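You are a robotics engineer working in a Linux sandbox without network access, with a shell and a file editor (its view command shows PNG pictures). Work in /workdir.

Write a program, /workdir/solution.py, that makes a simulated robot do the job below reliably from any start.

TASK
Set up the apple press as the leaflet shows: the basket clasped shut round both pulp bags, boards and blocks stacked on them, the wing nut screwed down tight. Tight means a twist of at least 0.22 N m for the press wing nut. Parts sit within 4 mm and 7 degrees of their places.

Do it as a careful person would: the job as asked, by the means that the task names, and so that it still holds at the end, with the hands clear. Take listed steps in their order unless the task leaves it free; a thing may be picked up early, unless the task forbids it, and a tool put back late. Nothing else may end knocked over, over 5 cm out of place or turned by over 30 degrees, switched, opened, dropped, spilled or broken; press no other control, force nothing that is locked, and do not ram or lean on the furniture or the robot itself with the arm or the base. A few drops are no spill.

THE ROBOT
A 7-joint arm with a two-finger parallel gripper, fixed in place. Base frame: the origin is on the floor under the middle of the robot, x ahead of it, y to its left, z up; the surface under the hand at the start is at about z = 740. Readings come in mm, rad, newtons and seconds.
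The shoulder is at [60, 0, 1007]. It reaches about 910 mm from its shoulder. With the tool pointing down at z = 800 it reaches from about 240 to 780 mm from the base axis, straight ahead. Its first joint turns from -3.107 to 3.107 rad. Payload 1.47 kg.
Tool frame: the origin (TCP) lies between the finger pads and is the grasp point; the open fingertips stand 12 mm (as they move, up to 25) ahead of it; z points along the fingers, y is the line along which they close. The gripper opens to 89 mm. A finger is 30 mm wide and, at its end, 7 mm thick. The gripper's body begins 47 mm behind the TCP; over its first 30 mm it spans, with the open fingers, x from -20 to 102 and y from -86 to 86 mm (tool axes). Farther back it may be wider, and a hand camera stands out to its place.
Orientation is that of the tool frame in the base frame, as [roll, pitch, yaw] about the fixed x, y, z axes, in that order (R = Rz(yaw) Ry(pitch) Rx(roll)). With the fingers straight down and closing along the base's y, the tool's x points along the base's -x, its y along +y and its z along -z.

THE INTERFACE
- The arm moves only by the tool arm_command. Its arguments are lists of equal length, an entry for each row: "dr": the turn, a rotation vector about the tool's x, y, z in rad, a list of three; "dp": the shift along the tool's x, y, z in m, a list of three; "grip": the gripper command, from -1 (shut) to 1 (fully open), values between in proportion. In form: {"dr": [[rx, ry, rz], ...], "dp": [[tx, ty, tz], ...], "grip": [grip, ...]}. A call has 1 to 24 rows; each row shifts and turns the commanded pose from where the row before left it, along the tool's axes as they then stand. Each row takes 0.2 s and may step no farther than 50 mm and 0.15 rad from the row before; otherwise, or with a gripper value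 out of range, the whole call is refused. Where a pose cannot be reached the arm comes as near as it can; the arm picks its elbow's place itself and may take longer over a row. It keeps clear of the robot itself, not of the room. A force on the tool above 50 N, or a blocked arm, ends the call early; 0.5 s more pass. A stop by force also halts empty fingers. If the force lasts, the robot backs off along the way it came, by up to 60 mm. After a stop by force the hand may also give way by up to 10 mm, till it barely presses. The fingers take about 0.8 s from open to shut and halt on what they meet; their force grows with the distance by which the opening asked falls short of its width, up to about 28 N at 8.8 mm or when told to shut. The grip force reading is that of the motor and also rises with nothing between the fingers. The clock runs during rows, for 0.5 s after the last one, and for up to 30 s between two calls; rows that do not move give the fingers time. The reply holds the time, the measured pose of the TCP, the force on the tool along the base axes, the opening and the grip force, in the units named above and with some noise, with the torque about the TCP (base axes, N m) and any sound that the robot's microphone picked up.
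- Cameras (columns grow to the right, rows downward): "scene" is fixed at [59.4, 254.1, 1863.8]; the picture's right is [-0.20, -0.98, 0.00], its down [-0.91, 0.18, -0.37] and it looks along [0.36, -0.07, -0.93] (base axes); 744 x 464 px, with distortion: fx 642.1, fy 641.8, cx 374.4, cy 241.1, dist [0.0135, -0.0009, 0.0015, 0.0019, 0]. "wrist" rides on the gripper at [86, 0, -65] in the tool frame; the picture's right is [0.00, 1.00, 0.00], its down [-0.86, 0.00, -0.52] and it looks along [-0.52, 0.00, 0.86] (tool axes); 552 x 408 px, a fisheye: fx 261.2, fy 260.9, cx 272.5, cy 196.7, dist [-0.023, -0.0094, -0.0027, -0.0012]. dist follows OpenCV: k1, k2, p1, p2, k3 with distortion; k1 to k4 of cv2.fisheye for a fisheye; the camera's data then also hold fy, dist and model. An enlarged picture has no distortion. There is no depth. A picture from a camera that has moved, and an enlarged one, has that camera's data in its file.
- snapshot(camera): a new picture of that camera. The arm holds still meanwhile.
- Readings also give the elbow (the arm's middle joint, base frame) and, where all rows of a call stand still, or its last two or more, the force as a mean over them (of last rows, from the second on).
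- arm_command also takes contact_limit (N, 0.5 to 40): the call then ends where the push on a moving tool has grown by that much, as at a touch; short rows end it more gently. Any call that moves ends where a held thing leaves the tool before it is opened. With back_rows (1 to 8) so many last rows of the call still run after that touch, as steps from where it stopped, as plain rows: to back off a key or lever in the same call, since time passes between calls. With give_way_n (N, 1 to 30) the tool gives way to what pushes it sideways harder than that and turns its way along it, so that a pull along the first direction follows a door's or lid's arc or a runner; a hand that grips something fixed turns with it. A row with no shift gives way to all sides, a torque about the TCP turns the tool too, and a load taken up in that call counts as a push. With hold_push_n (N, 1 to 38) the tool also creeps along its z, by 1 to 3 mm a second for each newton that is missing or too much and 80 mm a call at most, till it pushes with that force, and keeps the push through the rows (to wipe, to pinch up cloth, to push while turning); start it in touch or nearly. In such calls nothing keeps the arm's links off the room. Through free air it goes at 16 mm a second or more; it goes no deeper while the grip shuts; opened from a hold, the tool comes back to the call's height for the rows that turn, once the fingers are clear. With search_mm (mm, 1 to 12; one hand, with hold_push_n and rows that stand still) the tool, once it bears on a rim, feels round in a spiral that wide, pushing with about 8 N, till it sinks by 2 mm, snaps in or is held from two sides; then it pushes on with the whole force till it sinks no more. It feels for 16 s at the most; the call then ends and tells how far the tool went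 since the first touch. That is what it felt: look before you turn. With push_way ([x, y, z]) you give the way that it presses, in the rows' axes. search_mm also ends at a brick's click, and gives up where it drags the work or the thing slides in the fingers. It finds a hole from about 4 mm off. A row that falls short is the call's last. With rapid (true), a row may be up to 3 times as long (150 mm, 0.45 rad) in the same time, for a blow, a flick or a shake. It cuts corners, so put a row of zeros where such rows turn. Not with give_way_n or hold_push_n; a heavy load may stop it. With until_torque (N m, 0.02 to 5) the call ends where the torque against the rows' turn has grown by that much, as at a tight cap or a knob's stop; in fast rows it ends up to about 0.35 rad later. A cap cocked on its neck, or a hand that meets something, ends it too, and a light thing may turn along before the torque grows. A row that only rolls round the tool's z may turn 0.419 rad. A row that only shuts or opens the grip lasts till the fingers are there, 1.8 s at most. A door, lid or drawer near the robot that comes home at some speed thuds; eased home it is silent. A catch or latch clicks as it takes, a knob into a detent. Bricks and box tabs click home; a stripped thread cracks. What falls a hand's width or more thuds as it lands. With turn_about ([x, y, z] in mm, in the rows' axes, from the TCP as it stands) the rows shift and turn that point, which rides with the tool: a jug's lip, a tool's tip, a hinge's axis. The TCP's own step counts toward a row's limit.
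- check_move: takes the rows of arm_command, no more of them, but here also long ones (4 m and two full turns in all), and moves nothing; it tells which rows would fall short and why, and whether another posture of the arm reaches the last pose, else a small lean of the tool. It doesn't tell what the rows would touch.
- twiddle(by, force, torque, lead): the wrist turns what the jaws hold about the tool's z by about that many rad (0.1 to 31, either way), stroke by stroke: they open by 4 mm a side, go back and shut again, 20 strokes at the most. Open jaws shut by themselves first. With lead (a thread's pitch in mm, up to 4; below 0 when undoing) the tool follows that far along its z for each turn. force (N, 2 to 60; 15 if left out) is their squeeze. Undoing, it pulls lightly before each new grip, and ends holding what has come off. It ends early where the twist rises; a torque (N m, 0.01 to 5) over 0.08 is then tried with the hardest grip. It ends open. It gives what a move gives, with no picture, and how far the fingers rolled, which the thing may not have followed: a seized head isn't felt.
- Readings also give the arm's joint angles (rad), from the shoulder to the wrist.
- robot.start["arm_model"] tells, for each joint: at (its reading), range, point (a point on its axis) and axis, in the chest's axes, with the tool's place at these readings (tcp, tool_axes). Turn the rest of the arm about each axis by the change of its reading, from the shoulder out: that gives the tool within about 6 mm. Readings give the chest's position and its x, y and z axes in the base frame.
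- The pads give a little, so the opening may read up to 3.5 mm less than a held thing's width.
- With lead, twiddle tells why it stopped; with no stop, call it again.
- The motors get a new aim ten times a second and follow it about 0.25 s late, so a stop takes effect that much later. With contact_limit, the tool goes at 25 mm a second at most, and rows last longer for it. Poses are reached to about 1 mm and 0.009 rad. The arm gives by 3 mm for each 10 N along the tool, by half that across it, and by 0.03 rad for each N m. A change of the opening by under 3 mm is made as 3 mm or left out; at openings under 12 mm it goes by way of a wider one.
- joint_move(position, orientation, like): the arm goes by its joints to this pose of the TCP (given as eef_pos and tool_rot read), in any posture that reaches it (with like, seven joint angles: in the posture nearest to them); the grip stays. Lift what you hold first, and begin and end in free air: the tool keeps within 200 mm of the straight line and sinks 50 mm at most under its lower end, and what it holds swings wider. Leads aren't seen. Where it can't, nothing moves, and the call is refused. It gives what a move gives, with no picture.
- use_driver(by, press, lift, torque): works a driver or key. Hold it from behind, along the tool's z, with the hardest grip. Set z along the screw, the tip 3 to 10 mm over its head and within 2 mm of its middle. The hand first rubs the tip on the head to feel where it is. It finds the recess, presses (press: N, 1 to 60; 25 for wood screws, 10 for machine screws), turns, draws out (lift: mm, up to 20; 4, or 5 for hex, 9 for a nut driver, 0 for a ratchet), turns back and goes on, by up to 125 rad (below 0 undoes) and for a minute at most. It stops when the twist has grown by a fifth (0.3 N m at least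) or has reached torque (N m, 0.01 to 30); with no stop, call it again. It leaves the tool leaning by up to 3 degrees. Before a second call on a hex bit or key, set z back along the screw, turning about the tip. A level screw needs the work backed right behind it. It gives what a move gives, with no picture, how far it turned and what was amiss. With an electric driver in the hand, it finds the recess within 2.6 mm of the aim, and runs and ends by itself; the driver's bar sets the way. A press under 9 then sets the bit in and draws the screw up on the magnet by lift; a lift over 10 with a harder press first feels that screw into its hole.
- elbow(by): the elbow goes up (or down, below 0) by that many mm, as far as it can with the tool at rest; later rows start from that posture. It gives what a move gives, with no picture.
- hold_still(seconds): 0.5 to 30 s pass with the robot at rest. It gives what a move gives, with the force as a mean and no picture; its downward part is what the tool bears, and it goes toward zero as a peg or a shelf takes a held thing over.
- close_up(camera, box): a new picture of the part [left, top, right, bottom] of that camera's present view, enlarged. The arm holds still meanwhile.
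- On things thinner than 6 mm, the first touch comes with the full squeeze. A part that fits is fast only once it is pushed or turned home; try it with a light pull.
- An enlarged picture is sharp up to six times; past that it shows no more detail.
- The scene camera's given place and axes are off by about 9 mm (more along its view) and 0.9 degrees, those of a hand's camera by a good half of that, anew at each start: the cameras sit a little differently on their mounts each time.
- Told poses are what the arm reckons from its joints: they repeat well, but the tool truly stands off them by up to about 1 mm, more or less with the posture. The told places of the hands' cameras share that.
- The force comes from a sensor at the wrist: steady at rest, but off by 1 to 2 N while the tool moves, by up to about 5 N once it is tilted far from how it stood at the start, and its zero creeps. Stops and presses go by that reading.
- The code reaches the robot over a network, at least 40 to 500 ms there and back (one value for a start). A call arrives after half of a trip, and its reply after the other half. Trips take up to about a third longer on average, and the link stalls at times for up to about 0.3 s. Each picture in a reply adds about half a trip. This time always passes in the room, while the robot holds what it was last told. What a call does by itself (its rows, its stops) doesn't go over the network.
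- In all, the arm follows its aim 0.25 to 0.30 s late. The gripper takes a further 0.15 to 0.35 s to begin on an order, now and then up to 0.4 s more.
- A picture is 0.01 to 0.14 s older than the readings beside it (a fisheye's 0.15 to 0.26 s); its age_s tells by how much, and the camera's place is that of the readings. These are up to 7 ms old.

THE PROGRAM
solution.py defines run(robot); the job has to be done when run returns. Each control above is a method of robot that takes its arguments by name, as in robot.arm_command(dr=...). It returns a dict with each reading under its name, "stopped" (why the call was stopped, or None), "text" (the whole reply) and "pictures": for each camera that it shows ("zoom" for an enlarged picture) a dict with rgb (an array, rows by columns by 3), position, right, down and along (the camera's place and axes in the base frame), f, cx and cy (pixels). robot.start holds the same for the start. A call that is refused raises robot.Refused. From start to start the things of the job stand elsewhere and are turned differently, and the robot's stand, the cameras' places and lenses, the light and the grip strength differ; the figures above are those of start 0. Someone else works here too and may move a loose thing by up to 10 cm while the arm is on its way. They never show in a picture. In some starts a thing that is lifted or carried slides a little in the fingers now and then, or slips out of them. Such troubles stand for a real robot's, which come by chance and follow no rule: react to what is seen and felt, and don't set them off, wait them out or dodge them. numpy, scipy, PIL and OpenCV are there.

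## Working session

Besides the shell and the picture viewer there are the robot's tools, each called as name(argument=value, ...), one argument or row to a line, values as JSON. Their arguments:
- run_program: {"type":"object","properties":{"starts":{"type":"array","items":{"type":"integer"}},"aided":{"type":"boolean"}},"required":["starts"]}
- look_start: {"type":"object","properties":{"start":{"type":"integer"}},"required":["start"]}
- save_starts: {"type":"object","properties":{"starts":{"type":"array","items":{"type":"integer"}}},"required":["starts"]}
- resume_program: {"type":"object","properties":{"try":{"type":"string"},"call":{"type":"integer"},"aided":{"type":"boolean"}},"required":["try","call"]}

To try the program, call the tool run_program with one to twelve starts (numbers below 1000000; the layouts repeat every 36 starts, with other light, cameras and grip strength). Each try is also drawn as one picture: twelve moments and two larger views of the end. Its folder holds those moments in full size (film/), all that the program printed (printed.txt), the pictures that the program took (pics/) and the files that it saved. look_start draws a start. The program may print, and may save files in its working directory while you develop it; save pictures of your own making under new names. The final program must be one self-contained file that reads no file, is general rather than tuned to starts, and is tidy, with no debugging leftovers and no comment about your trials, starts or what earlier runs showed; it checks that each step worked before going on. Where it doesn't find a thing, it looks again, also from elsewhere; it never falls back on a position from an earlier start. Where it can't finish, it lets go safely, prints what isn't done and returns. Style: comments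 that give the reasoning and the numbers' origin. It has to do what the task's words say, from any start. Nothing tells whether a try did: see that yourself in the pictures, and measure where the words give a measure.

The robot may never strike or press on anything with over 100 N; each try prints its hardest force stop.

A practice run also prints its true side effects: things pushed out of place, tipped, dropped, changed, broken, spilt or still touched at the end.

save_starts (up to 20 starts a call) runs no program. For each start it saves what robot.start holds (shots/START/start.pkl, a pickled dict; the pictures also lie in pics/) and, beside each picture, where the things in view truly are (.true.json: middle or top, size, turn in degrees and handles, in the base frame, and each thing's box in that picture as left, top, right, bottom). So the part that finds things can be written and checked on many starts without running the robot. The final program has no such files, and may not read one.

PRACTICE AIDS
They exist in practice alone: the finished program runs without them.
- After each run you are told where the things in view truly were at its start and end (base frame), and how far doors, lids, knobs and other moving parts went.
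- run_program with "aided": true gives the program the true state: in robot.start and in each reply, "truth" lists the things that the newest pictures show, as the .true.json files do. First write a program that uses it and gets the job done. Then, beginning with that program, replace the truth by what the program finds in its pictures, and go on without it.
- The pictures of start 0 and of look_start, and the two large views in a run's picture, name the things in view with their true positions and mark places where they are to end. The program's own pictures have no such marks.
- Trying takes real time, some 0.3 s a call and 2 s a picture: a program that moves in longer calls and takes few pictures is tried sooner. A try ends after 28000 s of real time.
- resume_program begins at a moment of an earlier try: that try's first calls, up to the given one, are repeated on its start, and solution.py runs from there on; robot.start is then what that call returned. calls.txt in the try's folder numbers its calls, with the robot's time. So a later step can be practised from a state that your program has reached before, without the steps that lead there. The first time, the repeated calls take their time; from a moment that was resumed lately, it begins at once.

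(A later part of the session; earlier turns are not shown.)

```bash
cd /workdir && cat src/i_job.py | head -520
```

```text
from h_scout import *  # build: drop


# ---------------------------------------------------------------- taking and carrying

class Hold:
    """A part in the jaws, with its pose T in the tool's frame and the tool's pose where it was taken."""

    def __init__(self, thing, g, tool):
        self.thing, self.grasp, self.source = thing, g, tool
        self.T, self.outline = inv(g.T), thing.shape

    @property
    def body(self):
        return np.r_[hand(round(self.grasp.width)).skin, apply(self.T, self.thing.shape.skin)]

    def see_resting(self, view, screens):
        """Measures the part before it is lifted, while only its place and turn on its support are unknown.

        A curved part is pinched along a line only, and may or may not turn to the jaws as they close.
        """
        shape, before = self.thing.shape, self.thing.T
        pinch = apply(view.tool, fingertip(self.grasp.width) * UP)
        starts = [(0, before), (0, before @ self.grasp.skew),
                  *((0.05, nudged(before, pinch, np.zeros(3), (0, 0, turn))) for turn in rad([5, -5, 10, -10]))]
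        _, T, fit = max(((doubt, *settle([view], shape, start, screens, 2, 4)) for doubt, start in starts),
                        key=lambda entry: entry[2].support - entry[0])
        LOG("  resting", (inv(inv(self.grasp.T)) @ inv(view.tool) @ T)[:3, 3], np.degrees(turn_of(self.grasp.T @ inv(view.tool) @ T)), f"{fit.support:.2f}")  # build: drop
        self.T = inv(view.tool) @ T
        # Later pictures are compared with this one's outline, so that the model's own errors cancel.
        self.outline = traced(view, shape, inv(view.T) @ T, 1.5 if self.thing.kind == "bag" else 0.4)

    def see(self, view, screens):
        """Measures how the part has slid or swung in the plane of the pads, which leave it no other freedom."""
        def slid(x):
            return nudged(self.T, fingertip(self.grasp.width) * UP, x[:3], x[3:])

        fit = fit_widely([term(view, self.outline, lambda x: view.tool @ slid(x), screens)],
                         [2, 0.4, 2, 0.008, 0.05, 0.015], 8, (3, 1, 3, 1, 3, 1))
        LOG("  held", fit.x * (1, 1, 1, 57, 57, 57), f"{fit.support:.2f} n{fit.count:.0f}")  # build: drop
        self.T = slid(fit.x)
        self.thing.T = view.tool @ self.T


class Porter(Scout):
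    """Takes parts, carries them and sets them down."""

    def __init__(self, robot):
        super().__init__(robot)
        self.hold, self.mishaps = None, 0

    def varied(self, choice):
        """The grasps, with their costs shuffled after mishaps in a row, so that a bad one is not tried for ever."""
        shuffle = np.random.default_rng(self.mishaps).uniform(0, max(0, self.mishaps - 1), len(choice))
        return [g._replace(cost=g.cost + extra) for g, extra in zip(choice, shuffle)]

    def plan_carry(self, thing, choice, goals, hover, most_drop):
        """The best Plan to one of the goals for which the arm also has a way, or None."""
        planner = self.planner(thing)
        for _ in range(4):
            plan = planner.plan(thing, choice, goals, hover * UP, self.solids(thing), most_drop)
            if plan is None:
                break
            g = plan.grasp
            ends = shifted(thing.T @ g.skew @ g.T, LIFT * UP), shifted(plan.goal @ g.T, hover * UP)
            # Only a steeply tilted hand comes near the straight wrist at which the arm flips.
            if abs(heading(ends[0])[1]) < 0.4 or planner.route(*ends, Hold(thing, g, ends[0]).body, 14, 25):
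                return plan
            choice = [other for other in choice if norm(turn_of(inv(other.T) @ g.T)) > 0.05]
        return None

    def check_hold(self):
        """Keeps the held part's pose up to date, and notices by the closing jaws if it has slipped out."""
        thing = self.hold.thing
        thing.T = self.arm.T @ self.hold.T
        if self.arm.gap < self.hold.grasp.width / 2 or "left the tool" in (self.arm.stopped or ""):
            LOG("SLIP", thing.kind, thing.middle)  # build: drop
            self.hold = None
            self.forget(thing)
            if thing.kind == "block":
                self.rests["block"] = [np.eye(4), rolled("block", np.eye(4), (np.pi / 2, 0, 0))]
            raise Lost(thing)

    def follow(self, way, **options):
        stopped = self.arm.go(*way, **options)
        self.check_hold()
        if stopped:
            raise Lost(self.hold.thing)

    def grip(self, thing, g, take):
        """Brings the tool from just above a part down to take, grips the part and lifts it."""
        arm, opening = self.arm, self.arm.gap
        arm.go(shifted(take, LIFT * UP))
        if arm.go(take, step=4, contact_limit=5) and arm.T[2, 3] > take[2, 3] + 4:
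            raise Lost(thing.holder or thing)
        # A part that is taken askew may stay so, and then holds the jaws farther apart.
        if not g.width - 4 < arm.jaws(0) < max(g.width + 4, g.opening - 10):
            arm.jaws(opening)
            self.forget(thing)
            raise Lost(thing)
        self.hold, thing.holder = Hold(thing, g, arm.T), None
        if thing.kind != "clasp":
            view = self.eyes.zoom(apply(thing.T, thing.shape.corners))
            self.hold.see_resting(view, self.solids(thing))
            self.check_hold(); TRUE(self, thing, view)  # build: drop
        self.follow([shifted(arm.aim, LIFT * UP)], step=8)

    def take(self, thing, g):
        """Looks at a loose part, grips it and lifts it."""
        self.arm.jaws(g.opening)
        seen = thing.holder or thing
        self.travel(self.lookout(seen, *heading(thing.T @ g.skew @ g.T)), 235)
        view = self.eyes.look()
        if self.pan_gone([view]):
            raise Lost(self.pan)
        self.sight(thing, view, 4)
        # A last look from just above, since the part may have been moved while the arm came down.
        self.travel(shifted(thing.T @ g.skew @ g.T, LIFT * UP), 0)
        self.sight(thing, self.eyes.zoom(apply(seen.T, seen.shape.corners)), 2.5)
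        self.grip(thing, g, thing.T @ g.skew @ g.T)

    def way_to(self, T):
        """A low way for the tool with its part to T, or as near to it as the arm reaches."""
        planner = self.planner(self.hold.thing)
        end = planner.within_reach(T)
        way = None if end is None else planner.route(self.arm.aim, end, self.hold.body, 14, 25)
        if way is None:
            raise Blocked(f"no way to carry the {self.hold.thing.kind} was found")
        return way

    def shows_press(self, T):
        """Whether the camera would see a good part of the pan's rim, with the tool and the held part at T."""
        points = apply(inv(T) @ self.pan.T, level(arc(90, n=24), 57))
        inside = self.eyes.first.holds(self.eyes.first.pixels(apply(inv(self.eyes.mount), points)), 20)
        eye = self.eyes.mount[:3, 3]
        behind = self.hold.thing.shape.hides(apply(inv(self.hold.T), eye), apply(inv(self.hold.T), points))
        return (inside & ~behind).mean() > 0.4

    def carry(self, goal):
        """Carries the part to the press, with a look at the pan on the way, before it could strike a moved one."""
        way = self.way_to(goal @ inv(self.hold.T))
        showing = [k for k, T in enumerate(way[:-1]) if self.shows_press(T)]
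        # The pan's radius, 100 mm that it may have been moved, and half a basket.
        afar = [k for k in showing if norm(way[k][:2, 3] - self.pan.T[:2, 3]) > 270]
        for k in afar[-1:] or showing[:1]:
            self.follow(way[:k + 1], step=25)
            way = way[k + 1:]
            if self.pan_gone([self.eyes.zoom(apply(self.pan.T, self.pan.shape.corners))]):
                raise Lost(self.pan)
        self.follow(way, step=25)

    def let_go(self):
        self.hold = None
        self.arm.jaws(self.arm.gap + LET_GO)
        self.arm.move(LIFT * UP, step=8)

    def set_down(self, T):
        """Brings the tool over T, lowers the part till it touches, and lets go."""
        self.follow(self.way_to(shifted(T, LIFT * UP)), step=25)
        self.arm.go(shifted(T, -4 * UP), step=2, contact_limit=4)
        self.check_hold()
        self.let_go()

    def fetch(self, thing):
        """Sets a part upright on a free spot in easy reach."""
        middle, choice = thing.shape.middle, self.varied(fetching_grasps(thing.kind))
        spots = self.free_spots(thing)[::6] if thing.kind != "clasp" else []
        # A block on its side may be rolled either way.
        ups = [np.eye(4)] + [rolled("block", np.eye(4), (np.pi, 0, 0))] * (thing.kind == "block")
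        for spot in spots[:4]:
            goals = [flat(*spot, self.table, yaw) @ flat(-middle[0], -middle[1], 0) @ up
                     for yaw in rad(np.arange(0, 360, 30)) for up in ups]
            plan = self.plan_carry(thing, choice, goals, LIFT, 0)
            if plan:
                LOG("== fetch", thing.kind, spot, f"cost {plan.cost:.1f}", np.degrees(turn_of(plan.grasp.skew)), np.degrees(heading(thing.T @ plan.grasp.skew @ plan.grasp.T)))  # build: drop
                self.take(thing, plan.grasp)
                self.set_down(plan.goal @ inv(self.hold.T))
                self.forget(thing)
                self.search(np.r_[spot, self.table + 30])
                return
        raise Unfinished(f"no way to take the {thing.kind} was found")


# ---------------------------------------------------------------- the job

# What goes where, in the leaflet's order: a kind of part and its seats in the pan's frame. Halves are
# aimed outward by half their play, so that they clear each other, the keys and the spindle.
HALF_TURN = flat(0, 0, 0, np.pi)
STEPS = [(kind, [seat] if kind in ("plate", "nut") else [seat, HALF_TURN @ seat]) for kind, seat in [
    ("basket", flat(0, 1.3, FLOOR)), ("clasp", flat(EYE_X, 0, 98)), ("bag", flat(0, 0.3, FLOOR)),
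    ("board", flat(0, 1.4, 130)), ("block", flat(21, 0, 144, np.pi / 2)), ("block", flat(0, 21, 164)),
    ("plate", flat(0, 0, 184)), ("nut", flat(0, 0, SPINDLE_TOP - 2))]]
# The turns, in degrees, after which a part sits just as well.
ALIKE = dict(clasp=180, block=180, plate=30, nut=30)
# How high over its seat a part is lined up: about 10 mm over the rim, eye or spindle that it has to pass.
HOVER = dict(basket=24, clasp=35, bag=104, board=18, block=12, plate=41, nut=12)
# How far a part may be let go over its seat where the fingers do not fit into the basket or between blocks.
MOST_DROP = dict(bag=33, board=5, block=3)
# Where to aim, one try after the other, when a part lands on a rim: the play is only about 1 mm each way.
RETRIES = [(0, 0), (0, 1), (0, -1), (1.5, 0), (-1.5, 0), (0, 2), (2.5, 1), (-2.5, 1), (0, -2)]
# What is checked again after bags and boards, which rub on the basket halves.
DISTURBED = dict(bag=("basket", "clasp"), board=("clasp",))
NUT_SEAT, PITCH = 200.0, 1.75  # the plate's top, and the lead of the M12 spindle
TIGHT = 0.35  # N m, to be read twice in a row: 0.22 is asked for, and a reading may be 0.1 off while the pads slip


class Job(Porter):
    """Builds up the press."""

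    def __init__(self, robot):
        super().__init__(robot)
        self.steps, self.faults = [(kind, list(seats)) for kind, seats in STEPS], []

    def look_at(self, thing, seat, spindle):
        """An enlarged picture of a part and of its seat with 20 mm round it, and maybe of the spindle's top."""
        corners = thing.shape.corners
        around = corners + 20 * np.sign(corners - thing.shape.middle) * (1, 1, 0)
        top = disc(10, SPINDLE_TOP, SPINDLE_TOP, 4 * spindle)
        return self.eyes.zoom(np.r_[apply(thing.T, corners), apply(self.pan.T, np.r_[apply(seat, around), top])])

    def measure(self, seat):
        """Finds the held part and the press in one picture, so that the camera's errors cancel."""
        self.check_hold()
        thing = self.hold.thing
        on_spindle = thing.kind in ("plate", "nut")
        view = self.look_at(thing, seat, on_spindle)
        self.hold.see(view, self.solids(thing))
        self.find_press([view], thing, ["pan"] if on_spindle else ["pan", "basket", "board", "block"])
        TRUE(self, thing, view)  # build: drop

    def line_up(self, seat):
        """Hovers the part right over its seat, given in the pan's frame."""
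        thing = self.hold.thing
        for _ in range(4):
            self.measure(seat)
            hover = shifted(self.pan.T @ seat, HOVER[thing.kind] * UP)
            off = norm((apply(hover, thing.shape.corners) - apply(thing.T, thing.shape.corners))[:, :2], axis=1).max()
            self.follow([hover @ inv(self.hold.T)], step=10, rest=2)
            if off < 2.5:
                break

    def lower(self, goal, drop):
        """Lowers the part till it touches or is drop over its goal; returns whether it got there."""
        kind, put = self.hold.thing.kind, shifted(goal @ inv(self.hold.T), drop * UP)
        # Clasp, bag and plate may rub on their way in. For the rest, more force would only swing them in the fingers.
        limit = dict(clasp=6, bag=6, plate=8).get(kind, 3)
        if self.arm.aim[2, 3] < put[2, 3] + 45 or not self.arm.go(shifted(put, 40 * UP), step=4, contact_limit=limit):
            self.check_hold()
            self.arm.go(put if drop else shifted(put, -6 * UP), step=1.5, contact_limit=limit)
        self.check_hold()
        short = self.arm.T[2, 3] - put[2, 3]
        LOG("  lowered", (self.arm.T - put)[:3, 3], "drop", round(drop, 1), bool(self.arm.stopped))  # build: drop
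        # Rims, keys and eyes stand 6 mm or more over a seat; a board is let go before it is that far in.
        return not self.arm.stopped if kind == "board" else short < 3.5

    def insert(self, seat, drop):
        """Lowers the held part into its seat, aiming a little differently each time that it lands on a rim."""
        kind = self.hold.thing.kind
        for x, y in RETRIES:
            aim = seat @ flat(x, y, 0)
            self.line_up(aim)
            if self.lower(self.pan.T @ aim, drop):
                return
            self.follow([shifted(self.pan.T @ aim @ inv(self.hold.T), HOVER[kind] * UP)], step=8)
        # It must sit in the fingers otherwise than thought, and has to be taken anew.
        raise Lost(self.hold.thing)

    def inspect(self, thing, seat):
        """Measures a part that has been let go; returns by what shift and how many degrees it is off its seat.

        Seen from straight over the spindle, its place does not depend on any height; a second view tells those.
        """
        thing.T = self.pan.T @ seat
        views = [self.look_at(thing, seat, False)]
        R = pointing(heading(self.arm.aim)[0], 0.26)
        above = self.planner().perch(pose(apply(self.pan.T, 370 * UP) - R @ self.eyes.mount[:3, 3], R), self.arm.gap, 235)
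        if above is not None:
            with contextlib.suppress(Blocked):
                self.travel(above, 0)
                views.append(self.look_at(thing, seat, True))
        self.find_press(views, thing, ["pan"])
        goal = self.pan.T @ seat
        middle = apply(goal, thing.shape.middle)
        terms = [term(view, thing.shape, lambda x: nudged(goal, middle, x[:3], x[3:]), self.solids(thing)) for view in views]
        fit = Fit(terms, [1.5, 1.5, 1.5, 0.025, 0.025, dict(nut=0.3, clasp=0.1).get(thing.kind, 0.03)], 7)
        if fit.support < 0.4:
            # With so much freedom a model matches a little better by chance, which must not count.
            wide = Fit(terms, [6, 6, 4, 0.05, 0.05, 0.3], 22)
            LOG("  wide", round(fit.support, 2), round(wide.support, 2), wide.x)  # build: drop
            fit = wide if wide.support > fit.support + 0.1 else fit
        thing.T = nudged(goal, middle, fit.x[:3], fit.x[3:])
        LOG("  seated", fit.x * (1, 1, 1, 57, 57, 57), f"{fit.support:.2f} n{fit.count:.0f}"); TRUE(self, thing, views[-1])  # build: drop
        if fit.support < 0.2:
            raise Lost(thing)
        return fit.x[:3], np.degrees(norm(fit.x[3:5] if thing.kind in ("plate", "nut") else fit.x[3:]))

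    def reach_for(self, part, choice, goal):
        """Brings the hand over a part of the press, ready to move it to a goal; returns the grasp, or None."""
        plan = self.planner(part).plan(part, choice, [goal], LIFT * UP, self.solids(part), 0)
        with contextlib.suppress(Blocked):
            if plan:
                LOG("  nudge", part.kind, (goal - part.T)[:3, 3], np.degrees(heading(part.T @ plan.grasp.T)), plan.grasp.width)  # build: drop
                self.arm.jaws(plan.grasp.opening)
                self.travel(shifted(part.T @ plan.grasp.T, LIFT * UP), 0)
                return plan.grasp
        return None

    def centre(self, bag, seat):
        """Inspects a bag and, since no finger fits beside it, slides it along the seam by a fingertip on its top."""
        shift, turn = self.inspect(bag, seat)
        for _ in range(4):
            along = bag.T[:3, 0]
            off = shift @ along
            # Bag and arm give by 1.8 mm before it slides. Pressing behind its middle keeps it from tipping.
            drag = -(off + 1.8 * np.sign(off)) * along
            if abs(off) < 1.8 or abs(shift[2]) > 3 or not self.reach_for(bag, presses(12 * np.sign(off)), shifted(bag.T, drag)):
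                break
            if self.arm.move(-(LIFT + 5) * UP, step=2, contact_limit=2):
                # 4 mm deeper make about 5 N, with which the fingertip holds better than the pan's floor.
                self.arm.go(shifted(self.arm.aim, -4 * UP), shifted(self.arm.aim, drag - 4 * UP), step=1, rest=2)
            self.arm.move(LIFT * UP, step=8)
            shift, turn = self.inspect(bag, seat)
        return shift, turn

    def review(self, part):
        """Measures a basket half or a clasp again, and turns a clasp back in its eyes if need be.

        Each millimetre that a half has shifted along the seam turns the clasps by 4 degrees.
        """
        for _ in range(3):
            shift = self.inspect(part, part.seat)[0]
            goal = shifted(self.pan.T @ part.seat, shift * (0.5, 0.5, 1))
            askew = part.kind == "clasp" and abs(yaw_of(inv(goal) @ part.T)) > rad(3.5)
            g = askew and self.reach_for(part, grasps("clasp"), goal)
            if not g:
                break
            if not self.arm.go(part.T @ g.T, step=4, contact_limit=5):
                self.arm.jaws(0)
                self.arm.go(goal @ g.T, turn=0.03, rest=2)
            self.let_go()
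        return True

    def seat(self, thing, plan):
        """Brings a part to its seat, checks it there, and takes it again if it does not sit well."""
        seat, kind = inv(self.pan.T) @ plan.goal, thing.kind
        outward = (apply(plan.goal, thing.shape.middle) - self.pan.T[:3, 3]) * (1, 1, 0)
        if kind in ("plate", "nut"):
            # A part for the spindle first waits aside, so that the camera sees the spindle's top past it.
            outward = -(plan.goal @ plan.grasp.T)[:3, 0] * (1, 1, 0) * 1.4
        else:
            outward /= norm(outward)
        waits = [shifted(plan.goal, aside * outward + (HOVER[kind] + 8) * UP) for aside in (40, 25, 10, 0)]
        self.take(thing, plan.grasp)
        self.carry(next((T for T in waits if fits(plan.grasp.width, T @ plan.grasp.T, self.solids(thing))), waits[-1]))
        aim = seat
        for tries_left in (2, 1, 0):
            try:
                self.insert(aim, plan.drop)
            except Lost:
                # A part that has slipped out over its seat may well have landed in it.
                if self.hold:
                    raise
                self.arm.jaws(plan.grasp.width + LET_GO)
                self.arm.move(LIFT * UP, step=8)
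            else:
                if kind == "nut":
                    seat = self.tighten()
                elif kind == "bag":
                    # A bag swings toward the off-centre grip as it leaves it, so it starts from the other side.
                    self.arm.move(-2.5 * np.sign(plan.grasp.T[0, 3]) * plan.goal[:3, 0], step=1, contact_limit=2)
                self.let_go()
            shift, turn = self.centre(thing, seat) if kind == "bag" else self.inspect(thing, seat)
            # Only blocks lie free, and so are held to half the 4 mm allowed; the others are guided by their seats.
            # A board that has caught on a rim with one corner is only 2 mm too high in its middle.
            good = (norm(shift[:2]) < (2 if kind == "block" else 3.3) and -3 < shift[2] < (1.3 if kind == "board" else 3)
                    and turn < 4.5)
            drop = max(0, plan.drop - shift[2])
            if good or kind == "nut" or drop > 6 or not tries_left:
                break
            take = shifted(thing.T @ plan.grasp.T, drop * UP)
            self.travel(shifted(take, LIFT * UP), 0)
            self.grip(thing, plan.grasp, take)
            if kind == "block" and norm(shift) < 5:
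                aim = shifted(aim, -0.5 * (inv(self.pan.T)[:3, :3] @ shift) * (1, 1, 0))
        if abs(shift[2]) > 5:
            raise Unfinished(f"a {kind} is not down in its place")
        thing.seat = seat
        if norm(shift) > 4 or turn > 7:
            self.faults.append(f"a {kind} sits {norm(shift):.1f} mm and {turn:.0f} degrees off its place")

    def screw(self, angle, step, rest=0, **options):
        """Turns the tool clockwise round the spindle; returns why it was stopped, or None."""
        axis, count = inv(self.arm.aim) @ pose(self.pan.T[:3, 3]), int(abs(angle) / step) + 1
        return self.arm.rows([axis @ flat(0, 0, 0, -angle / count) @ inv(axis)] * count + [np.eye(4)] * rest, **options)

    def wind(self, zero):
        """Turns the nut on by a degree at a time, as far as the wrist goes; returns whether it got tight.

        The pads slip round the hub from about 0.3 N m, and then drive the nut by its wings.
        """
        twists = [0]
        while self.arm.joints[6] < 2.85 and len(twists) < 300:
            self.screw(0.018, 0.02, rest=2)
            twists.append(self.arm.torque[2] - zero)
            LOG("slow", self.arm.joints[6].round(2).item(), twists[-1].round(2).item(), round(self.arm.T[2, 3], 1))  # build: drop
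            if min(twists[-2:]) > TIGHT:
                return True
        return False

    def tighten(self):
        """Runs the nut down by half turns and tightens it; returns its pose in the pan's frame."""
        arm, g = self.arm, self.hold.grasp
        level, zero = self.hold.thing.T[2, 3], arm.torque[2]
        # From the spindle's top it is 15 mm at the most, or 17 half turns.
        for _ in range(24):
            angle = 2.0 - arm.joints[6]
            level = max(self.pan.T[2, 3] + NUT_SEAT, level - PITCH * angle / (2 * np.pi))
            # A light push lets the thread catch. Running free, the twist stays under 0.06 N m.
            if self.screw(angle, 0.135, hold_push_n=4, until_torque=0.1):
                arm.aim = arm.T
                if self.wind(zero):
                    return flat(0, 0, NUT_SEAT, yaw_of(inv(self.pan.T) @ arm.T @ inv(g.T)))
            LOG("stroke", arm.joints[6].round(2).item(), (arm.torque[2] - zero).round(2).item(), round(arm.T[2, 3], 1), round(level, 1))  # build: drop
            # The open fingers rise over the wings, go back by half a turn and grip the hub again.
            self.hold = None
            again = pose((*self.pan.T[:2, 3], level + g.T[2, 3]), pointing(heading(arm.T)[0] + np.pi))
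            arm.aim = arm.T
            arm.jaws(g.opening)
            arm.rows([pose((0, 0, -12))] * 2 + [pose(turn=(0, 0, -np.pi / 8))] * 8)
            arm.go(shifted(again, 24 * UP), again, step=10)
            zero = arm.torque[2]
            if abs(arm.jaws(0) - g.width) > 6:
                raise Unfinished("the nut could not be gripped again")
        raise Unfinished("the nut did not get tight")

    # ------------------------------------------------------------ the steps

    def plan(self, thing, seat):
        """A Plan for a part to a seat in the pan's frame, or None."""
        goal, choice = self.pan.T @ seat, self.varied(grasps(thing.kind))
        if thing.kind == "board":
            # A board fits its basket half with only 1.5 mm to spare, so it goes by where that half stands.
            half = min((part for part in self.press if part.kind == "basket"),
                       key=lambda part: norm(part.middle - apply(goal, thing.shape.middle)))
            goal = flat(*apply(half.T, (0, 0.2, 0))[:2], goal[2, 3], yaw_of(half.T))
        elif thing.kind == "nut":
            choice = [g for g in choice if g.T[2, 2] < -0.999]
        goals = [goal @ flat(0, 0, 0, rad(yaw)) for yaw in range(0, 360, ALIKE.get(thing.kind, 360))]
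        plan = self.plan_carry(thing, choice, goals, HOVER[thing.kind], MOST_DROP.get(thing.kind, 0))
        if plan and thing.kind == "nut":
            # With the wrist wound back, the first stroke takes the nut well onto its thread.
            wrist = self.reach.joints(plan.goal @ plan.grasp.T)[6]
            plan = plan._replace(goal=plan.goal @ flat(0, 0, 0, wrist + 2.2))
        return plan

    def fill(self, kind, seats):
        """Works toward filling one of the seats with the nearest part of the kind; returns whether all are filled."""
        HOOK("step", self)  # build: drop
        things = [thing for thing in self.loose if thing.kind == kind]
        if not things:
            # A clasp may still be in its holder, and is counted again with it.
            self.loose = [thing for thing in self.loose if (kind, thing.kind) != ("clasp", "holder")]
            self.gather(self.sweep(np.linspace(86, -34, 8)))
            if kind not in (thing.kind for thing in self.loose):
                raise Unfinished(f"a {kind} was not found")
            return False
        thing = min(things, key=lambda thing: norm(thing.middle - self.pan.middle))
        plans = [(plan, k) for k, seat in enumerate(seats) if (plan := self.plan(thing, seat))]
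        if not plans:
            self.fetch(thing)
            return False
        plan, k = min(plans, key=lambda entry: entry[0].cost)
        LOG("==", kind, f"cost {plan.cost:.1f} drop {plan.drop:.0f}", np.degrees(heading(thing.T @ plan.grasp.T)), np.degrees(heading(plan.goal @ plan.grasp.T)), plan.grasp.T[:3, 3])  # build: drop
        self.seat(thing, plan)
        del seats[k]
        self.forget(thing)
        self.press.append(thing)
        self.mishaps = 0
        return not seats

    def put_back(self):
        """Sets the part in hand, if any, down where it was taken."""
        for _ in range(3):
            if self.hold:
                with contextlib.suppress(Lost):
                    self.set_down(self.hold.source)
        if self.hold:
            raise Unfinished(f"the {self.hold.thing.kind} could not be put back")

    def persist(self, task, *details):
        """Repeats a task till it tells that it is done, and recovers from what goes wrong meanwhile."""
        place = None
        for _ in range(12):
            try:
                if place is not None:
                    self.put_back()
                    self.arm.move(LIFT * UP, step=8)
                    self.search(np.r_[place[:2], self.table + 30])
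                    place = None
                if task(*details):
                    return
            except (Lost, Blocked) as trouble:
                LOG("LOST", getattr(trouble, "thing", self.pan).kind, repr(trouble))  # build: drop
                self.mishaps += 1
                place = trouble.thing.middle if isinstance(trouble, Lost) else self.arm.T[:3, 3]
        raise Unfinished("too much went wrong in one step")

    def work(self):
        for kind, seats in self.steps:
            if not seats: continue  # build: drop
            self.persist(self.fill, kind, seats)
            for part in self.press:
                if part.kind in DISTURBED.get(kind, ()):
                    self.persist(self.review, part)

    def leave(self):
        """Frees the hand without letting anything fall, and takes it up and away from the work."""
        with contextlib.suppress(Unfinished):
            self.put_back()
        if self.hold:
```

```bash
cd /workdir && tail -n +519 src/i_job.py && cat src/h_scout.py
```

```text
            self.put_back()
        if self.hold:
            self.arm.move(-300 * UP, step=4, contact_limit=4)
        if self.arm.grip < -0.99:
            self.let_go()
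        with contextlib.suppress(Unfinished):
            self.travel(self.outlook(self.reach.bearing(self.arm.T[:3, 3]), 330, 0.3))


def run(robot):
    job = Job(robot)
    try:
        job.survey()
        job.work()
    except Unfinished as trouble:
        print(f"Stopped, since {trouble}.")
    job.leave()
    job.eyes.look(); HOOK('end', job)  # build: drop
    for fault in job.faults + [f"{len(seats)} x {kind} not in place" for kind, seats in job.steps if seats]:
        print("Not done:", fault)
from g_plan import *  # build: drop


# ---------------------------------------------------------------- knowing where things are

COUNTS = dict(basket=2, bag=2, holder=1, clasp=2, board=2, nut=1, plate=1, block=4)
ALOFT = 280.0  # a height over the table that clears the spindle (215 mm) and the stands (264 mm)


def rolled(kind, T, turn):
    """The pose of a part that has rolled over from T, by a turn in its own frame, and rests as low as before."""
    shape = SHAPE[kind]
    U = T @ nudged(np.eye(4), shape.middle, np.zeros(3), turn)
    return shifted(U, (apply(T, shape.corners)[:, 2].min() - apply(U, shape.corners)[:, 2].min()) * UP)


class Unfinished(Exception):
    """The job cannot go on."""


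class Blocked(Unfinished):
    """The arm has no way to where it should go; with another grasp it may have."""


class Lost(Exception):
    """A thing is not where it was thought to be."""

    def __init__(self, thing):
        self.thing = thing


class Scout:
    """Keeps track of the stands, the loose parts, and the press with the parts that already sit in it."""

    def __init__(self, robot):
        self.arm = Arm(robot)
        self.eyes, self.reach = Eyes(robot, self.arm), self.arm.reach
        self.table, self.home, self.ground, self.field = TABLE, None, None, None
        self.stands, self.loose, self.press = [], [], []
        # How each kind of part may rest on the table; a clasp cannot stand without its holder.
        self.rests = {kind: [np.eye(4)] for kind in COUNTS} | dict(clasp=[rolled("clasp", np.eye(4), (0, np.pi / 2, 0))])

    @property
    def pan(self):
        return self.press[0]

    def others(self, but=None):
        return [other for other in self.stands + self.loose + self.press if other is not but]

    def planner(self, but=None):
        return Planner(self.reach, self.table, [other.bulk for other in self.others(but)])

    def solids(self, but=None):
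        """All things as (shape, pose) pairs, with the pan as the hollow thing that it is."""
        return [(other.shape, other.T) if other is self.pan else other.bulk for other in self.others(but)]

    def travel(self, T, height=ALOFT):
        """Brings the empty hand to T, at least that high over the table on the way."""
        way = self.planner().route(self.arm.aim, T, hand(round(self.arm.gap)).skin, 25, height)
        if way is None or self.arm.go(*way, step=45, turn=0.14, rest=2):
            raise Blocked("the hand found no free way")

    def outlook(self, bearing, r, tilt):
        """A pose 360 mm over the table, well above the stands, with the camera on the far side."""
        return pose((*self.reach.shoulder[:2] + r * np.array([np.cos(bearing), np.sin(bearing)]), TABLE + 360),
                    pointing(bearing, tilt))

    def unwind(self):
        """Puts the arm back into the posture that all plans assume. In rows it lets its shoulder wind round."""
        if abs(self.arm.joints[2]) > 1:
            T = self.outlook(np.clip(self.reach.bearing(self.arm.T[:3, 3]), 0, 0.8), 470, 0.3)
            with contextlib.suppress(Blocked):
                self.travel(T)
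            if self.arm.T[2, 3] > self.table + 330:
                self.arm.swing(T)
            LOG("unwound", self.arm.joints)  # build: drop

    def sweep(self, bearings):
        """Fisheye views by turns of the near and the far part of the table."""
        views = []
        for bearing, (r, tilt) in zip(rad(bearings), itertools.cycle([(350, 0.55), (510, 0.8)])):
            self.travel(self.outlook(bearing, r, tilt))
            views.append(self.eyes.look())
        return views

    def circle(self, place, sides):
        """Brings the camera to face a place from each of the sides that is in reach, pausing at each."""
        planner = self.planner()
        for side in sides:
            poses = [self.eyes.facing(place, self.reach.bearing(place) + side, tilt, 360) for tilt in (0, 0.15, 0.3, 0.45)]
            T = planner.perch(next((T for T in poses if self.reach.slack(T) > 20), poses[-1]), self.arm.gap, ALOFT)
            if T is not None:
                self.travel(T)
                yield

    def lookout(self, thing, yaw, tilt):
        """A pose 300 mm from a loose part, with that heading unless a stand or the press would hide it from there."""
        planner, options = self.planner(), []
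        for turned, tilted in itertools.product((yaw, self.reach.bearing(thing.middle)), (tilt, 0.3, 0.55, 0.8)):
            T = planner.perch(self.eyes.facing(thing.middle, turned, tilted, 300), self.arm.gap, 235)
            if T is not None:
                hidden = sum(other.hides((T @ self.eyes.mount)[:3, 3], thing) for other in self.stands + self.press)
                options.append((round(hidden, 1), T))
        if not options:
            raise Unfinished(f"no view of the {thing.kind} is in reach")
        return min(options, key=lambda option: option[0])[1]

    def chart(self, views):
        """A Chart of the views; the first one also finds the table's outline."""
        if self.ground is None:
            spots = np.array([view.T[:2, 3] for view in views])
            chart = Chart(views, self.table, spots.min(0) - 430, spots.max(0) + 430)
            self.ground = chart.low, chart.high, chart.table_top()
        low, high, top = self.ground
        chart = Chart(views, self.table, low, high)
        chart.region = top.copy()
        return chart

    def move_press(self, T):
        change = T @ inv(self.pan.T)
        for part in self.press:
            part.T = change @ part.T

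    def feel_spindle(self):
        """Corrects the pan's height by a light touch on the spindle's top; returns whether it was there."""
        above = apply(self.pan.T, (SPINDLE_TOP + fingertip(0) + 15) * UP)
        self.arm.jaws(0)
        self.travel(pose(above, pointing(self.reach.bearing(above))), SPINDLE_TOP + 10)
        touched = self.arm.move(-25 * UP, step=1.5, contact_limit=3)
        if touched:
            self.move_press(shifted(self.pan.T, (self.arm.T[2, 3] - above[2] + 15) * UP))
        self.arm.move(60 * UP)
        self.arm.jaws(FULL_GAP)
        return touched

    def measure_pan(self):
        """Views the pan from four sides, which the first time also calibrates the camera; returns whether it matched."""
        shape = self.pan.shape
        views = [self.eyes.zoom(apply(self.pan.T, shape.corners))
                 for _ in self.circle(apply(self.pan.T, 70 * UP), (-2.3, -0.8, 0.8, 2.3))]
        if self.home is None:
            T, fit = self.eyes.calibrate_on_pan(views, self.pan.T, fine=False)
            self.move_press(T)
            if len(views) < 3 or fit.support < 0.35 or not self.feel_spindle():
                return False
            T = self.eyes.calibrate_on_pan(views, self.pan.T, fine=False)[0]
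            T, fit = self.eyes.calibrate_on_pan(views, turn_of_keys(views, T), fine=True)
        else:
            inside = [part.bulk for part in self.press[1:]]
            T = settle(views, shape, self.pan.T, inside, twist=0.1)[0]
            T, fit = settle(views, shape, T if inside else turn_of_keys(views, T), inside, slide=1, twist=1)
        self.move_press(T)
        # If it has been moved between two of the views, only some of them match.
        return all(settle([view], shape, T, [part.bulk for part in self.press[1:]], 1, 0.1)[1].support > 0.3 for view in views)

    def learn_pan(self, views):
        """Finds and measures the pan, and sweeps the table anew where that fails; returns the last wide views."""
        for _ in range(3):
            chart = self.chart(views)
            places = [pan.T for pan in pick_out(chart, [("pan", 1, [np.eye(4)])], self.stands)]
            # A filled pan shows too little of its red to be picked out, but still more than anything else.
            for T in places or chart.candidates("pan", np.eye(4), 1):
                self.press = self.press or [Thing("pan", T)]
                self.move_press(shifted(self.pan.T, (T - self.pan.T)[:3, 3] * (1, 1, 0)))
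                if self.measure_pan():
                    self.home, self.table = self.pan.T, self.pan.T[2, 3]
                    return [self.eyes.frame(view) for view in views]
            views = self.sweep(np.linspace(86, -34, 8))
        raise Unfinished("the pan was not found")

    def gather(self, views):
        """Adds the missing parts that the views show."""
        chart = self.chart(views)
        chart.leave_out(self.press, self.stands)
        known = collections.Counter(thing.kind for thing in self.others())
        known["clasp"] += 2 * (not known["holder"])
        wanted = [(kind, count - known[kind], self.rests[kind]) for kind, count in COUNTS.items() if count > known[kind]]
        found = pick_out(chart, wanted, self.others())
        self.loose += found
        for holder in (thing for thing in found if thing.kind == "holder"):
            self.loose += [Thing("clasp", holder.T @ flat(x, 0, 4), holder) for x in (-25, 25)]

    def survey(self):
        self.eyes.calibrate_on_fingers()
        # The arm starts with its elbow aside and its camera toward itself; all plans assume the elbow up.
        if not any(self.arm.swing(self.outlook(bearing, r, 0.3)) for r in (470, 540, 400) for bearing in (0, 0.4, -0.4)):
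            raise Unfinished("the arm could not raise its elbow")
        views = self.sweep(np.linspace(-42, 94, 9))
        self.eyes.bare = table_colour(views)
        views = self.learn_pan([self.eyes.frame(view) for view in views])
        self.stands = find_stands(self.chart(views), views[1::2])
        self.gather(views)
        self.field = np.array([thing.middle[:2] for thing in self.loose + self.press], np.float32)

    def forget(self, thing):
        self.loose = [other for other in self.loose if thing not in (other, other.holder)]

    def search(self, place):
        """Looks round a place from three sides, and brings what is known of the things there up to date."""
        self.arm.jaws(FULL_GAP)
        views = [self.eyes.look() for _ in self.circle(place, (-1.2, 0, 1.2))]
        if self.pan_gone(views):
            views = self.learn_pan(views)
        for thing in [thing for thing in self.loose if not thing.holder and norm(thing.middle - place) < 170]:
            if rate(thing, views, self.others(thing), slide=2, twist=2) < 0.8:
                self.forget(thing)
        self.gather(views)

    def sight(self, thing, view, slide):
        """Measures a loose part, or the holder that it stands in."""
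        seen = thing.holder or thing
        before, screens = seen.T, [other.bulk for other in self.others(seen)]
        starts = [before] + [rolled("block", before, (np.pi / 2, 0, 0))] * (len(self.rests[seen.kind]) > 1)
        seen.T, fit = max((settle([view], seen.shape, T, screens, slide, slide, widely=True) for T in starts),
                          key=lambda entry: entry[1].support)
        LOG("sight", seen.kind, seen.middle, seen.middle - apply(before, seen.shape.middle), f"{contrast(seen, [view], self.others(seen)):.2f} {fit.support:.2f}"); TRUE(self, seen, view)  # build: drop
        for rider in self.loose:
            if rider.holder is seen:
                rider.T = seen.T @ inv(before) @ rider.T
        # Colours shift in the hand's own shade, so well matching edges are proof enough.
        unseen = fit.support < 0.45 and contrast(seen, [view], self.others(seen)) + 0.7 * fit.support < 0.85
        if unseen or lean_of(inv(before) @ seen.T) > 1:
            raise Lost(seen)

    def free_spots(self, thing):
        """Places on the table in easy reach, the roomy ones near a thing first."""
        low, _, top = self.ground
        inland = cv2.distanceTransform(np.pad(top, 1).astype(np.uint8), cv2.DIST_L2, 5)[1:-1, 1:-1] * CELL > 70
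        spots = np.argwhere(inland[::10, ::10]) * 10 * CELL + low
        spots = spots[np.abs(norm(spots - self.reach.shoulder[:2], axis=1) - 480) < 140]
        taken = np.concatenate([apply(other.T, other.bulk[0].skin)[:, :2] for other in self.others(thing)])
        room = KDTree(taken).query(spots)[0] - norm((thing.shape.corners - thing.shape.middle)[:, :2], axis=1).max()
        # A wall can look like more table, so it is safest to stay where the parts lay at first.
        beyond = np.array([max(0, -cv2.pointPolygonTest(cv2.convexHull(self.field), spot, True)) for spot in spots.tolist()])
        order = np.argsort(norm(spots - thing.middle[:2], axis=1) - 6 * np.minimum(room, 60) + 10 * beyond)
        return spots[order[room[order] > 15]]

    def fit_press(self, views, screens, kinds):
        """Fits the pan and the parts in it as one body; returns the pan's pose and the Fit.

        Its height and turn were measured from four sides and only a little is left to them, while the
        arm's own error shifts it by a millimetre or so from one posture to the next.
        """
        start = shifted(self.home, (self.pan.T - self.home)[:3, 3] * (1, 1, 0))

        def moved(x):
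            return shifted(start, x[:3]) @ flat(0, 0, 0, x[3])

        terms = [term(view, part.shape, lambda x, U=inv(self.pan.T) @ part.T: moved(x) @ U,
                      screens + [(other.shape, other.T) for other in self.press if other is not part])
                 for view in views for part in self.press if part.kind in kinds]
        fit = Fit(terms, [1.5, 1.5, 0.5, 0.002], 5)
        LOG("  press", moved(fit.x)[:3, 3], fit.x * (1, 1, 1, 57), f"{fit.support:.2f} n{fit.count:.0f}")  # build: drop
        return moved(fit.x), fit

    def pan_gone(self, views):
        """Whether the views show enough of the pan's place to tell that it is not there."""
        fit = self.fit_press(views, [other.bulk for other in self.loose + self.stands], ["pan"])[1]
        return fit.count > 150 and fit.support < 0.25

    def find_press(self, views, thing, kinds):
        """Moves the press to where pictures show it, which also show a part that is being put in."""
        T, fit = self.fit_press(views, [(thing.shape, thing.T)], kinds)
        if fit.support < 0.2:
            raise Lost(self.pan)
        self.move_press(T)
```

```bash
cd /workdir && cat src/g_plan.py
```

```text
from f_find import *  # build: drop


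# ---------------------------------------------------------------- grasps and ways

# T is the tool's pose in the part's frame; skew is how the part turns to the jaws as they close.
Grasp = collections.namedtuple("Grasp", "cost T width opening skew", defaults=[np.eye(4)])
Plan = collections.namedtuple("Plan", "cost grasp goal drop")

LET_GO = 6.0  # mm by which the jaws open to let go
LIFT = 30.0  # mm straight up after a grasp: a clasp stands 20 deep in its holder


def grasp(cost, tip, yaw, tilt, width, play):
    """A grasp in the part's frame, from where the middle of the fingertips is once they have closed."""
    R = pointing(yaw, tilt)
    return Grasp(cost, pose(tip - fingertip(width) * R[:, 2], R), width, min(width + 2 * play, FULL_GAP))


def corner_grasp(cost, corner, yaw, tilt, width, play):
    """A slanting grasp from where the middle of the pads' leading corner is, which is rounded by 4 mm."""
    return grasp(cost, corner + pointing(yaw, tilt) @ (-11 * np.sign(tilt), 0, 4), yaw, tilt, width, play)


def pad_below(x, z, tilt, top):
    """The x of a 1 mm grid of pad points that lie under top, for a fingertip at x, z tilted toward +x."""
    across, up = np.meshgrid(np.arange(-14.5, 15), np.arange(1.5, 38))
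    low = z + across * np.sin(tilt) + up * np.cos(tilt) < top
    return (x + across * np.cos(tilt) - up * np.sin(tilt))[low]


@functools.cache
def grasps(kind):
    """The ways to hold a part. They tilt only within the fingers' plane, and cost more the less pad bears."""
    top, found = HEIGHT[kind], []
    tilts = rad([0, 8, -8, 15, -15, 22, -22, 30, -30, 38, -38, 45, -45, 52, -52, 60, -60])
    for side, tilt in itertools.product((1, -1), tilts):
        yaw, lowest, toward = (1 - side) * np.pi / 2, 15 * abs(np.sin(tilt)), side * np.sign(tilt)
        if kind == "basket":
            # The inner pad bears with its two ends, which have to lie evenly about a gap between staves.
            touch = side * pad_below(0, top - 20, tilt, top)
            for off in rad([0, 20.4, -20.4, 40.8, -40.8]):
                tip = apply(flat(0, 0, 0, off), (-(touch.min() + touch.max()) / 2, 58, top - 20))
                found.append(grasp(2 * off ** 2, tip, yaw + off, tilt, 10, 8))
        elif kind in ("bag", "board"):
            # The inner finger has to pass beside the spindle, so the grip is off the middle.
            r, depths, enough = (52, (14, 19), 380) if kind == "bag" else (53.2, (6, 8, 10), 210)
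            for x, depth in itertools.product((-34, -29, -25, -21, 0, 21, 25, 29, 34), depths):
                touch = pad_below(x, top - depth, side * tilt, top)
                near = np.abs(touch).min()
                width = np.sqrt(r ** 2 - near ** 2) - 8
                weak = (near / 14) ** 2 + 6 * max(0, 1 - (np.abs(touch) < 48).sum() / enough)
                found.append(grasp(weak, (x, 8 + width / 2, top - depth), yaw, tilt, width, 7))
        elif kind == "block":
            for x, height in itertools.product((-30, -26, 0, 26, 30), (8, 11, 13)):
                found.append(grasp((x / 40) ** 2 + height / 12, (x, 0, max(height, lowest + 2)), yaw, tilt, 24, 7))
        elif kind == "clasp":
            # Best by its edges, so that the camera sees both prongs. A corner grasp also takes it where it lies.
            if abs(tilt) < rad(25):
                found += [grasp((1 - depth / 10) * 3, (0, 0, top - depth), yaw, tilt, 20, 7) for depth in (10, 9, 7)]
                found.append(grasp(2.5, (0, 0, top - 9 + lowest), yaw + np.pi / 2, tilt, 5, 7))
            else:
                found.append(corner_grasp(3, (-2.5 * toward, 0, 38), yaw, tilt, 20, 7))
        elif kind == "plate" and abs(tilt) < rad(35) and side > 0:
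            found += [grasp(4 * tilt ** 2, (0, 0, 6.5 + lowest), rad(a), tilt, 27.6, 7) for a in range(0, 360, 30)]
        elif kind == "nut" and abs(tilt) < rad(35):
            found.append(grasp(4 * tilt ** 2, (0, 0, max(7, lowest + 2)), yaw, tilt, 31, 7))
    return found


@functools.cache
def fetching_grasps(kind):
    """More ways to hold a part, good enough to fetch it from the end of the arm's reach or to roll it upright."""
    found = list(grasps(kind))
    middling = [g for g in found if kind in ("bag", "board", "block") and abs(apply(g.T, fingertip(g.width) * UP)[0]) < 1]
    for g, yaw, roll in itertools.product(middling, rad([0, 15, -15, 30, -30]), rad([0, 8, -8])):
        skew = nudged(np.eye(4), apply(g.T, fingertip(g.width) * UP), np.zeros(3), (roll, 0, yaw))
        opening = min(g.opening + 60 * abs(yaw) + 30 * abs(roll), FULL_GAP)
        if (yaw or roll) and clearance(hand(round(opening)), skew @ g.T, [(SHAPE[kind], np.eye(4))], 4) > 3.5:
            found.append(Grasp(g.cost + 6 * yaw ** 2 + 60 * roll ** 2, g.T, g.width, opening, skew))
    if kind == "block":
        # By its ends and aslant, so that a quarter turn in the fingers' plane rolls it over.
        for yaw, tilt in itertools.product(rad([90, -90]), rad([35, -35, 45, -45, 55, -55, 125, -125, 135, -135, 145, -145])):
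            found.append(grasp(4, SHAPE[kind].middle - 3 * pointing(yaw, tilt)[:, 2], yaw, tilt, 84, 7))
    return found


def presses(x):
    """Ways to set the lower corner of the shut fingertips on a bag's top, at x and well clear of the spindle."""
    return [grasp(0, (x, 32, HEIGHT["bag"] + 4) + pointing(yaw, tilt) @ (11 * np.sign(tilt), 0, 4), yaw, tilt, 0, 0)
            for yaw in rad(np.arange(0, 360, 30)) for tilt in rad([24, -24, 32, -32, 40, -40, 48])]


def fits(gap, T, obstacles):
    """Whether the hand at T keeps 2 mm clear, which is about what arm and camera err by together."""
    return clearance(hand(round(gap)), T, obstacles, 2) >= 2


def drop_for(g, goal, fixed, most):
    """How far above its goal a part has to be let go for the opening hand to fit, or None."""
    def clear(drop):
        return all(fits(gap, shifted(goal @ g.T, drop * UP), fixed) for gap in (g.width, g.width + LET_GO))

    if clear(0):
        return 0.0
    if not clear(most):
        return None
    low, high = 0.0, most
    while high - low > 1:
        low, high = (low, (low + high) / 2) if clear((low + high) / 2) else ((low + high) / 2, high)
    return high


class Planner:
    """Finds grasps and ways among obstacles, given as (shape, pose) pairs, that the arm can follow."""

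    def __init__(self, reach, table, obstacles):
        self.reach, self.table, self.obstacles = reach, table, obstacles
        # A map of heights in 5 mm cells, with everything grown sideways by two cells.
        top = np.full((520, 520), table, np.float32)
        for shape, T in obstacles:
            points = apply(T, shape.skin)
            np.maximum.at(top, self._cells(points), points[:, 2])
        self.top = cv2.dilate(top, cv2.getStructuringElement(cv2.MORPH_ELLIPSE, (5, 5)))

    @staticmethod
    def _cells(points):
        cells = (points[..., :2] / 5 + 260).astype(int).clip(0, 519)
        return cells[..., 0], cells[..., 1]

    def headroom(self, T, body):
        """How far the points of body, in the frame T, are above whatever lies under them."""
        points = apply(T, body)
        return (points[:, 2] - self.top[self._cells(points)]).min()

    def _rise(self, T, body, margin, height):
        """How far T has to rise for body to be margin over all obstacles and height over the table."""
        return max(margin - self.headroom(T, body), self.table + height - apply(T, body)[:, 2].min())

    def _room(self, T, body):
        """The true gap between the points of body and the obstacles, up to 8 mm."""
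        return min((shape.distance(apply(inv(U) @ T, body), 8) for shape, U in self.obstacles), default=8)

    def _reaches(self, way):
        """Whether the arm can follow the poses. Where a joint has to rush, the wrist may flip into another posture."""
        if any(self.reach.slack(T) <= 8 for T in way):
            return False
        last = self.reach.joints(way[0], 0.02)
        for before, T in zip(way[:1] + way, way):
            joints = self.reach.joints(T, 0.02)
            # Away from that, no joint turns by more than 0.3 rad in a step of 25 mm.
            if joints is None or np.abs(joints - last).max() > 0.4 * max(1, norm(T - before) / 25):
                return False
            last = joints
        return True

    def within_reach(self, T, lift=lambda T: 0):
        """T, raised by lift(T) and drawn in toward the shoulder as far as the arm needs; or None."""
        bearing = self.reach.bearing(T[:3, 3])
        for inward in range(0, 300, 10):
            U = shifted(T, -inward * np.array([np.cos(bearing), np.sin(bearing), 0]))
            U = shifted(U, lift(U) * UP)
            if self.reach.slack(U) > 12 and self.reach.joints(U, 0.05) is not None:
                return U
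        return None

    def perch(self, T, gap, height):
        """A pose in reach near T with the hand at least that high over the table and clear of all; or None."""
        body = hand(round(gap)).skin
        return self.within_reach(T, lambda U: max(0, self._rise(U, body, 25, height)))

    def _strain(self, T, gap, leeway):
        """A cost for holding the tool at T, or None if that or the pose leeway from it is out of reach."""
        if T[2, 2] > -0.47 or abs(T[2, 1]) > 0.45 or apply(T, hand(round(gap)).corners)[:, 2].min() < self.table - 1:
            return None
        joints = self.reach.joints(T)
        if joints is None or self.reach.joints(shifted(T, leeway)) is None:
            return None
        # A hand that leans back from its camera sees the work from above, which is better. It also
        # costs to stretch the arm, to straighten the wrist and to turn it near its end.
        tilt = heading(T)[1]
        return (tilt ** 2 * (1 if tilt > 0 else 3) + max(0, 40 - self.reach.slack(T)) / 15
                + max(0, 0.3 - abs(joints[5])) * 6 + max(0, abs(joints[6]) - 2.4) * 2)

    def plan(self, thing, choice, goals, leeway, fixed, most_drop):
        """The best Plan to take a thing by a grasp of the choice and lower it to one of the goals, or None.

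        It must also be able to hover leeway off the goal, among the fixed obstacles there.
        """
        best, options = None, []
        for g in choice:
            take = thing.T @ g.skew @ g.T
            strain = self._strain(take, g.width, LIFT * UP)
            if strain is not None:
                options.append((g.cost + strain, g, take))
        for cost, g, take in sorted(options, key=lambda option: option[0]):
            if best and cost >= best.cost:
                break
            room = min(clearance(hand(round(gap)), shifted(take, up * UP), self.obstacles, 12)
                       for gap, up in ((g.width, 0), (g.opening, 0), (g.opening, 20), (g.opening, 45)))
            for goal in goals if room > 2.5 else ():
                strain = self._strain(goal @ g.T, g.width, leeway)
                if strain is None or best and cost + 12 / room + strain >= best.cost + 1:
                    continue
                drop = drop_for(g, goal, fixed, most_drop)
                if drop is not None and all(fits(g.width, shifted(goal @ g.T, share * leeway), fixed) for share in (0.5, 1)):
                    total = cost + 12 / room - 1 + strain + 0.08 * drop
                    if best is None or total < best.cost:
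                        best = Plan(total, g, goal, drop)
        return best

    def route(self, start, end, body, margin, height):
        """Poses about 20 mm apart from start to end, as low and short as can be, or None.

        The points of body keep margin over all obstacles and height over the table, except on leaving
        and arriving. Low ways keep a fall short if a part slips out.
        """
        for first in itertools.islice(self._exits(start, body, margin, height), 3):
            for last in itertools.islice(self._exits(end, body, margin, height), 3):
                way = self._arch(first, last, body, margin, height)
                if way:
                    return [first, *way, last, end]
        return None

    def _exits(self, T, body, margin, height):
        """High enough poses that a free, straight line joins to T: right above it or, where a stand
        overhangs or the arm is at full stretch, more and more aslant."""
        room = self._room(T, body) - 0.5
        for aside in [(0, 0), *(spot for r in (40, 80, 130, 190, 260) for spot in arc(r, n=12)[1:])]:
            U = shifted(T, (*aside, 0))
            U = shifted(U, max(0, self._rise(U, body, margin, height)) * UP)
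            line = [between(T, U, share) for share in np.linspace(1, 0, int(norm(U - T) / 8) + 1, endpoint=False)]
            if self._reaches(line[::4]) and all(self._room(V, body) >= min(room, 7 if any(aside) else 1) for V in line):
                yield U

    def _arch(self, start, end, body, margin, height):
        """The best of some ways with one bend between two poses that are high enough, or None."""
        joints = [self.reach.joints(T, 0.02) for T in (start, end)]
        # The wrist cannot turn round and round, so its angles at both ends tell which way to turn.
        change = joints[1] - joints[0]
        spin = change[0] - change[6] + wrap(heading(end)[0] - heading(start)[0] - change[0] + change[6])
        unspun = flat(0, 0, 0, -spin) @ end
        first, last = start[:2, 3], end[:2, 3]
        bends = [(first + last) / 2]
        if norm(last - first) > 100:
            bends += [*arc(90, n=6, at=first)[1:], *arc(130, n=10, at=last)[1:], *arc(220, n=10, at=last)[1:]]
        ways = []
        for bend in bends:
            legs = norm(bend - first), norm(last - bend)
            count = int(max(sum(legs) / 20, abs(spin) / 0.12, norm(turn_of(inv(start) @ unspun)) / 0.12)) + 1
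            way = []
            for share in np.linspace(0, 1, count + 1):
                T = flat(0, 0, 0, share * spin) @ between(start, unspun, share)
                T[:2, 3] = [np.interp(share * sum(legs), np.cumsum([0, *legs]), xs) for xs in zip(first, bend, last)]
                way.append(shifted(T, self._rise(T, body, margin, height) * UP))
            # Rising a step early and sinking a step late clears what lies between two poses.
            heights = np.array([T[2, 3] for T in way])
            heights = np.pad(heights, 1, "edge")[np.arange(count + 1)[:, None] + (0, 1, 2)].max(1)
            heights[[0, -1]] = np.maximum(heights[[0, -1]], (start[2, 3], end[2, 3]))
            for T, z in zip(way, heights):
                T[2, 3] = z
            length = sum(legs) + np.abs(np.diff([start[2, 3], *heights, end[2, 3]])).sum() / 2
            ways.append((length * (heights.mean() - min(start[2, 3], end[2, 3]) + 120), way))
        return next((way for _, way in sorted(ways, key=lambda entry: entry[0]) if self._reaches(way)), None)
```

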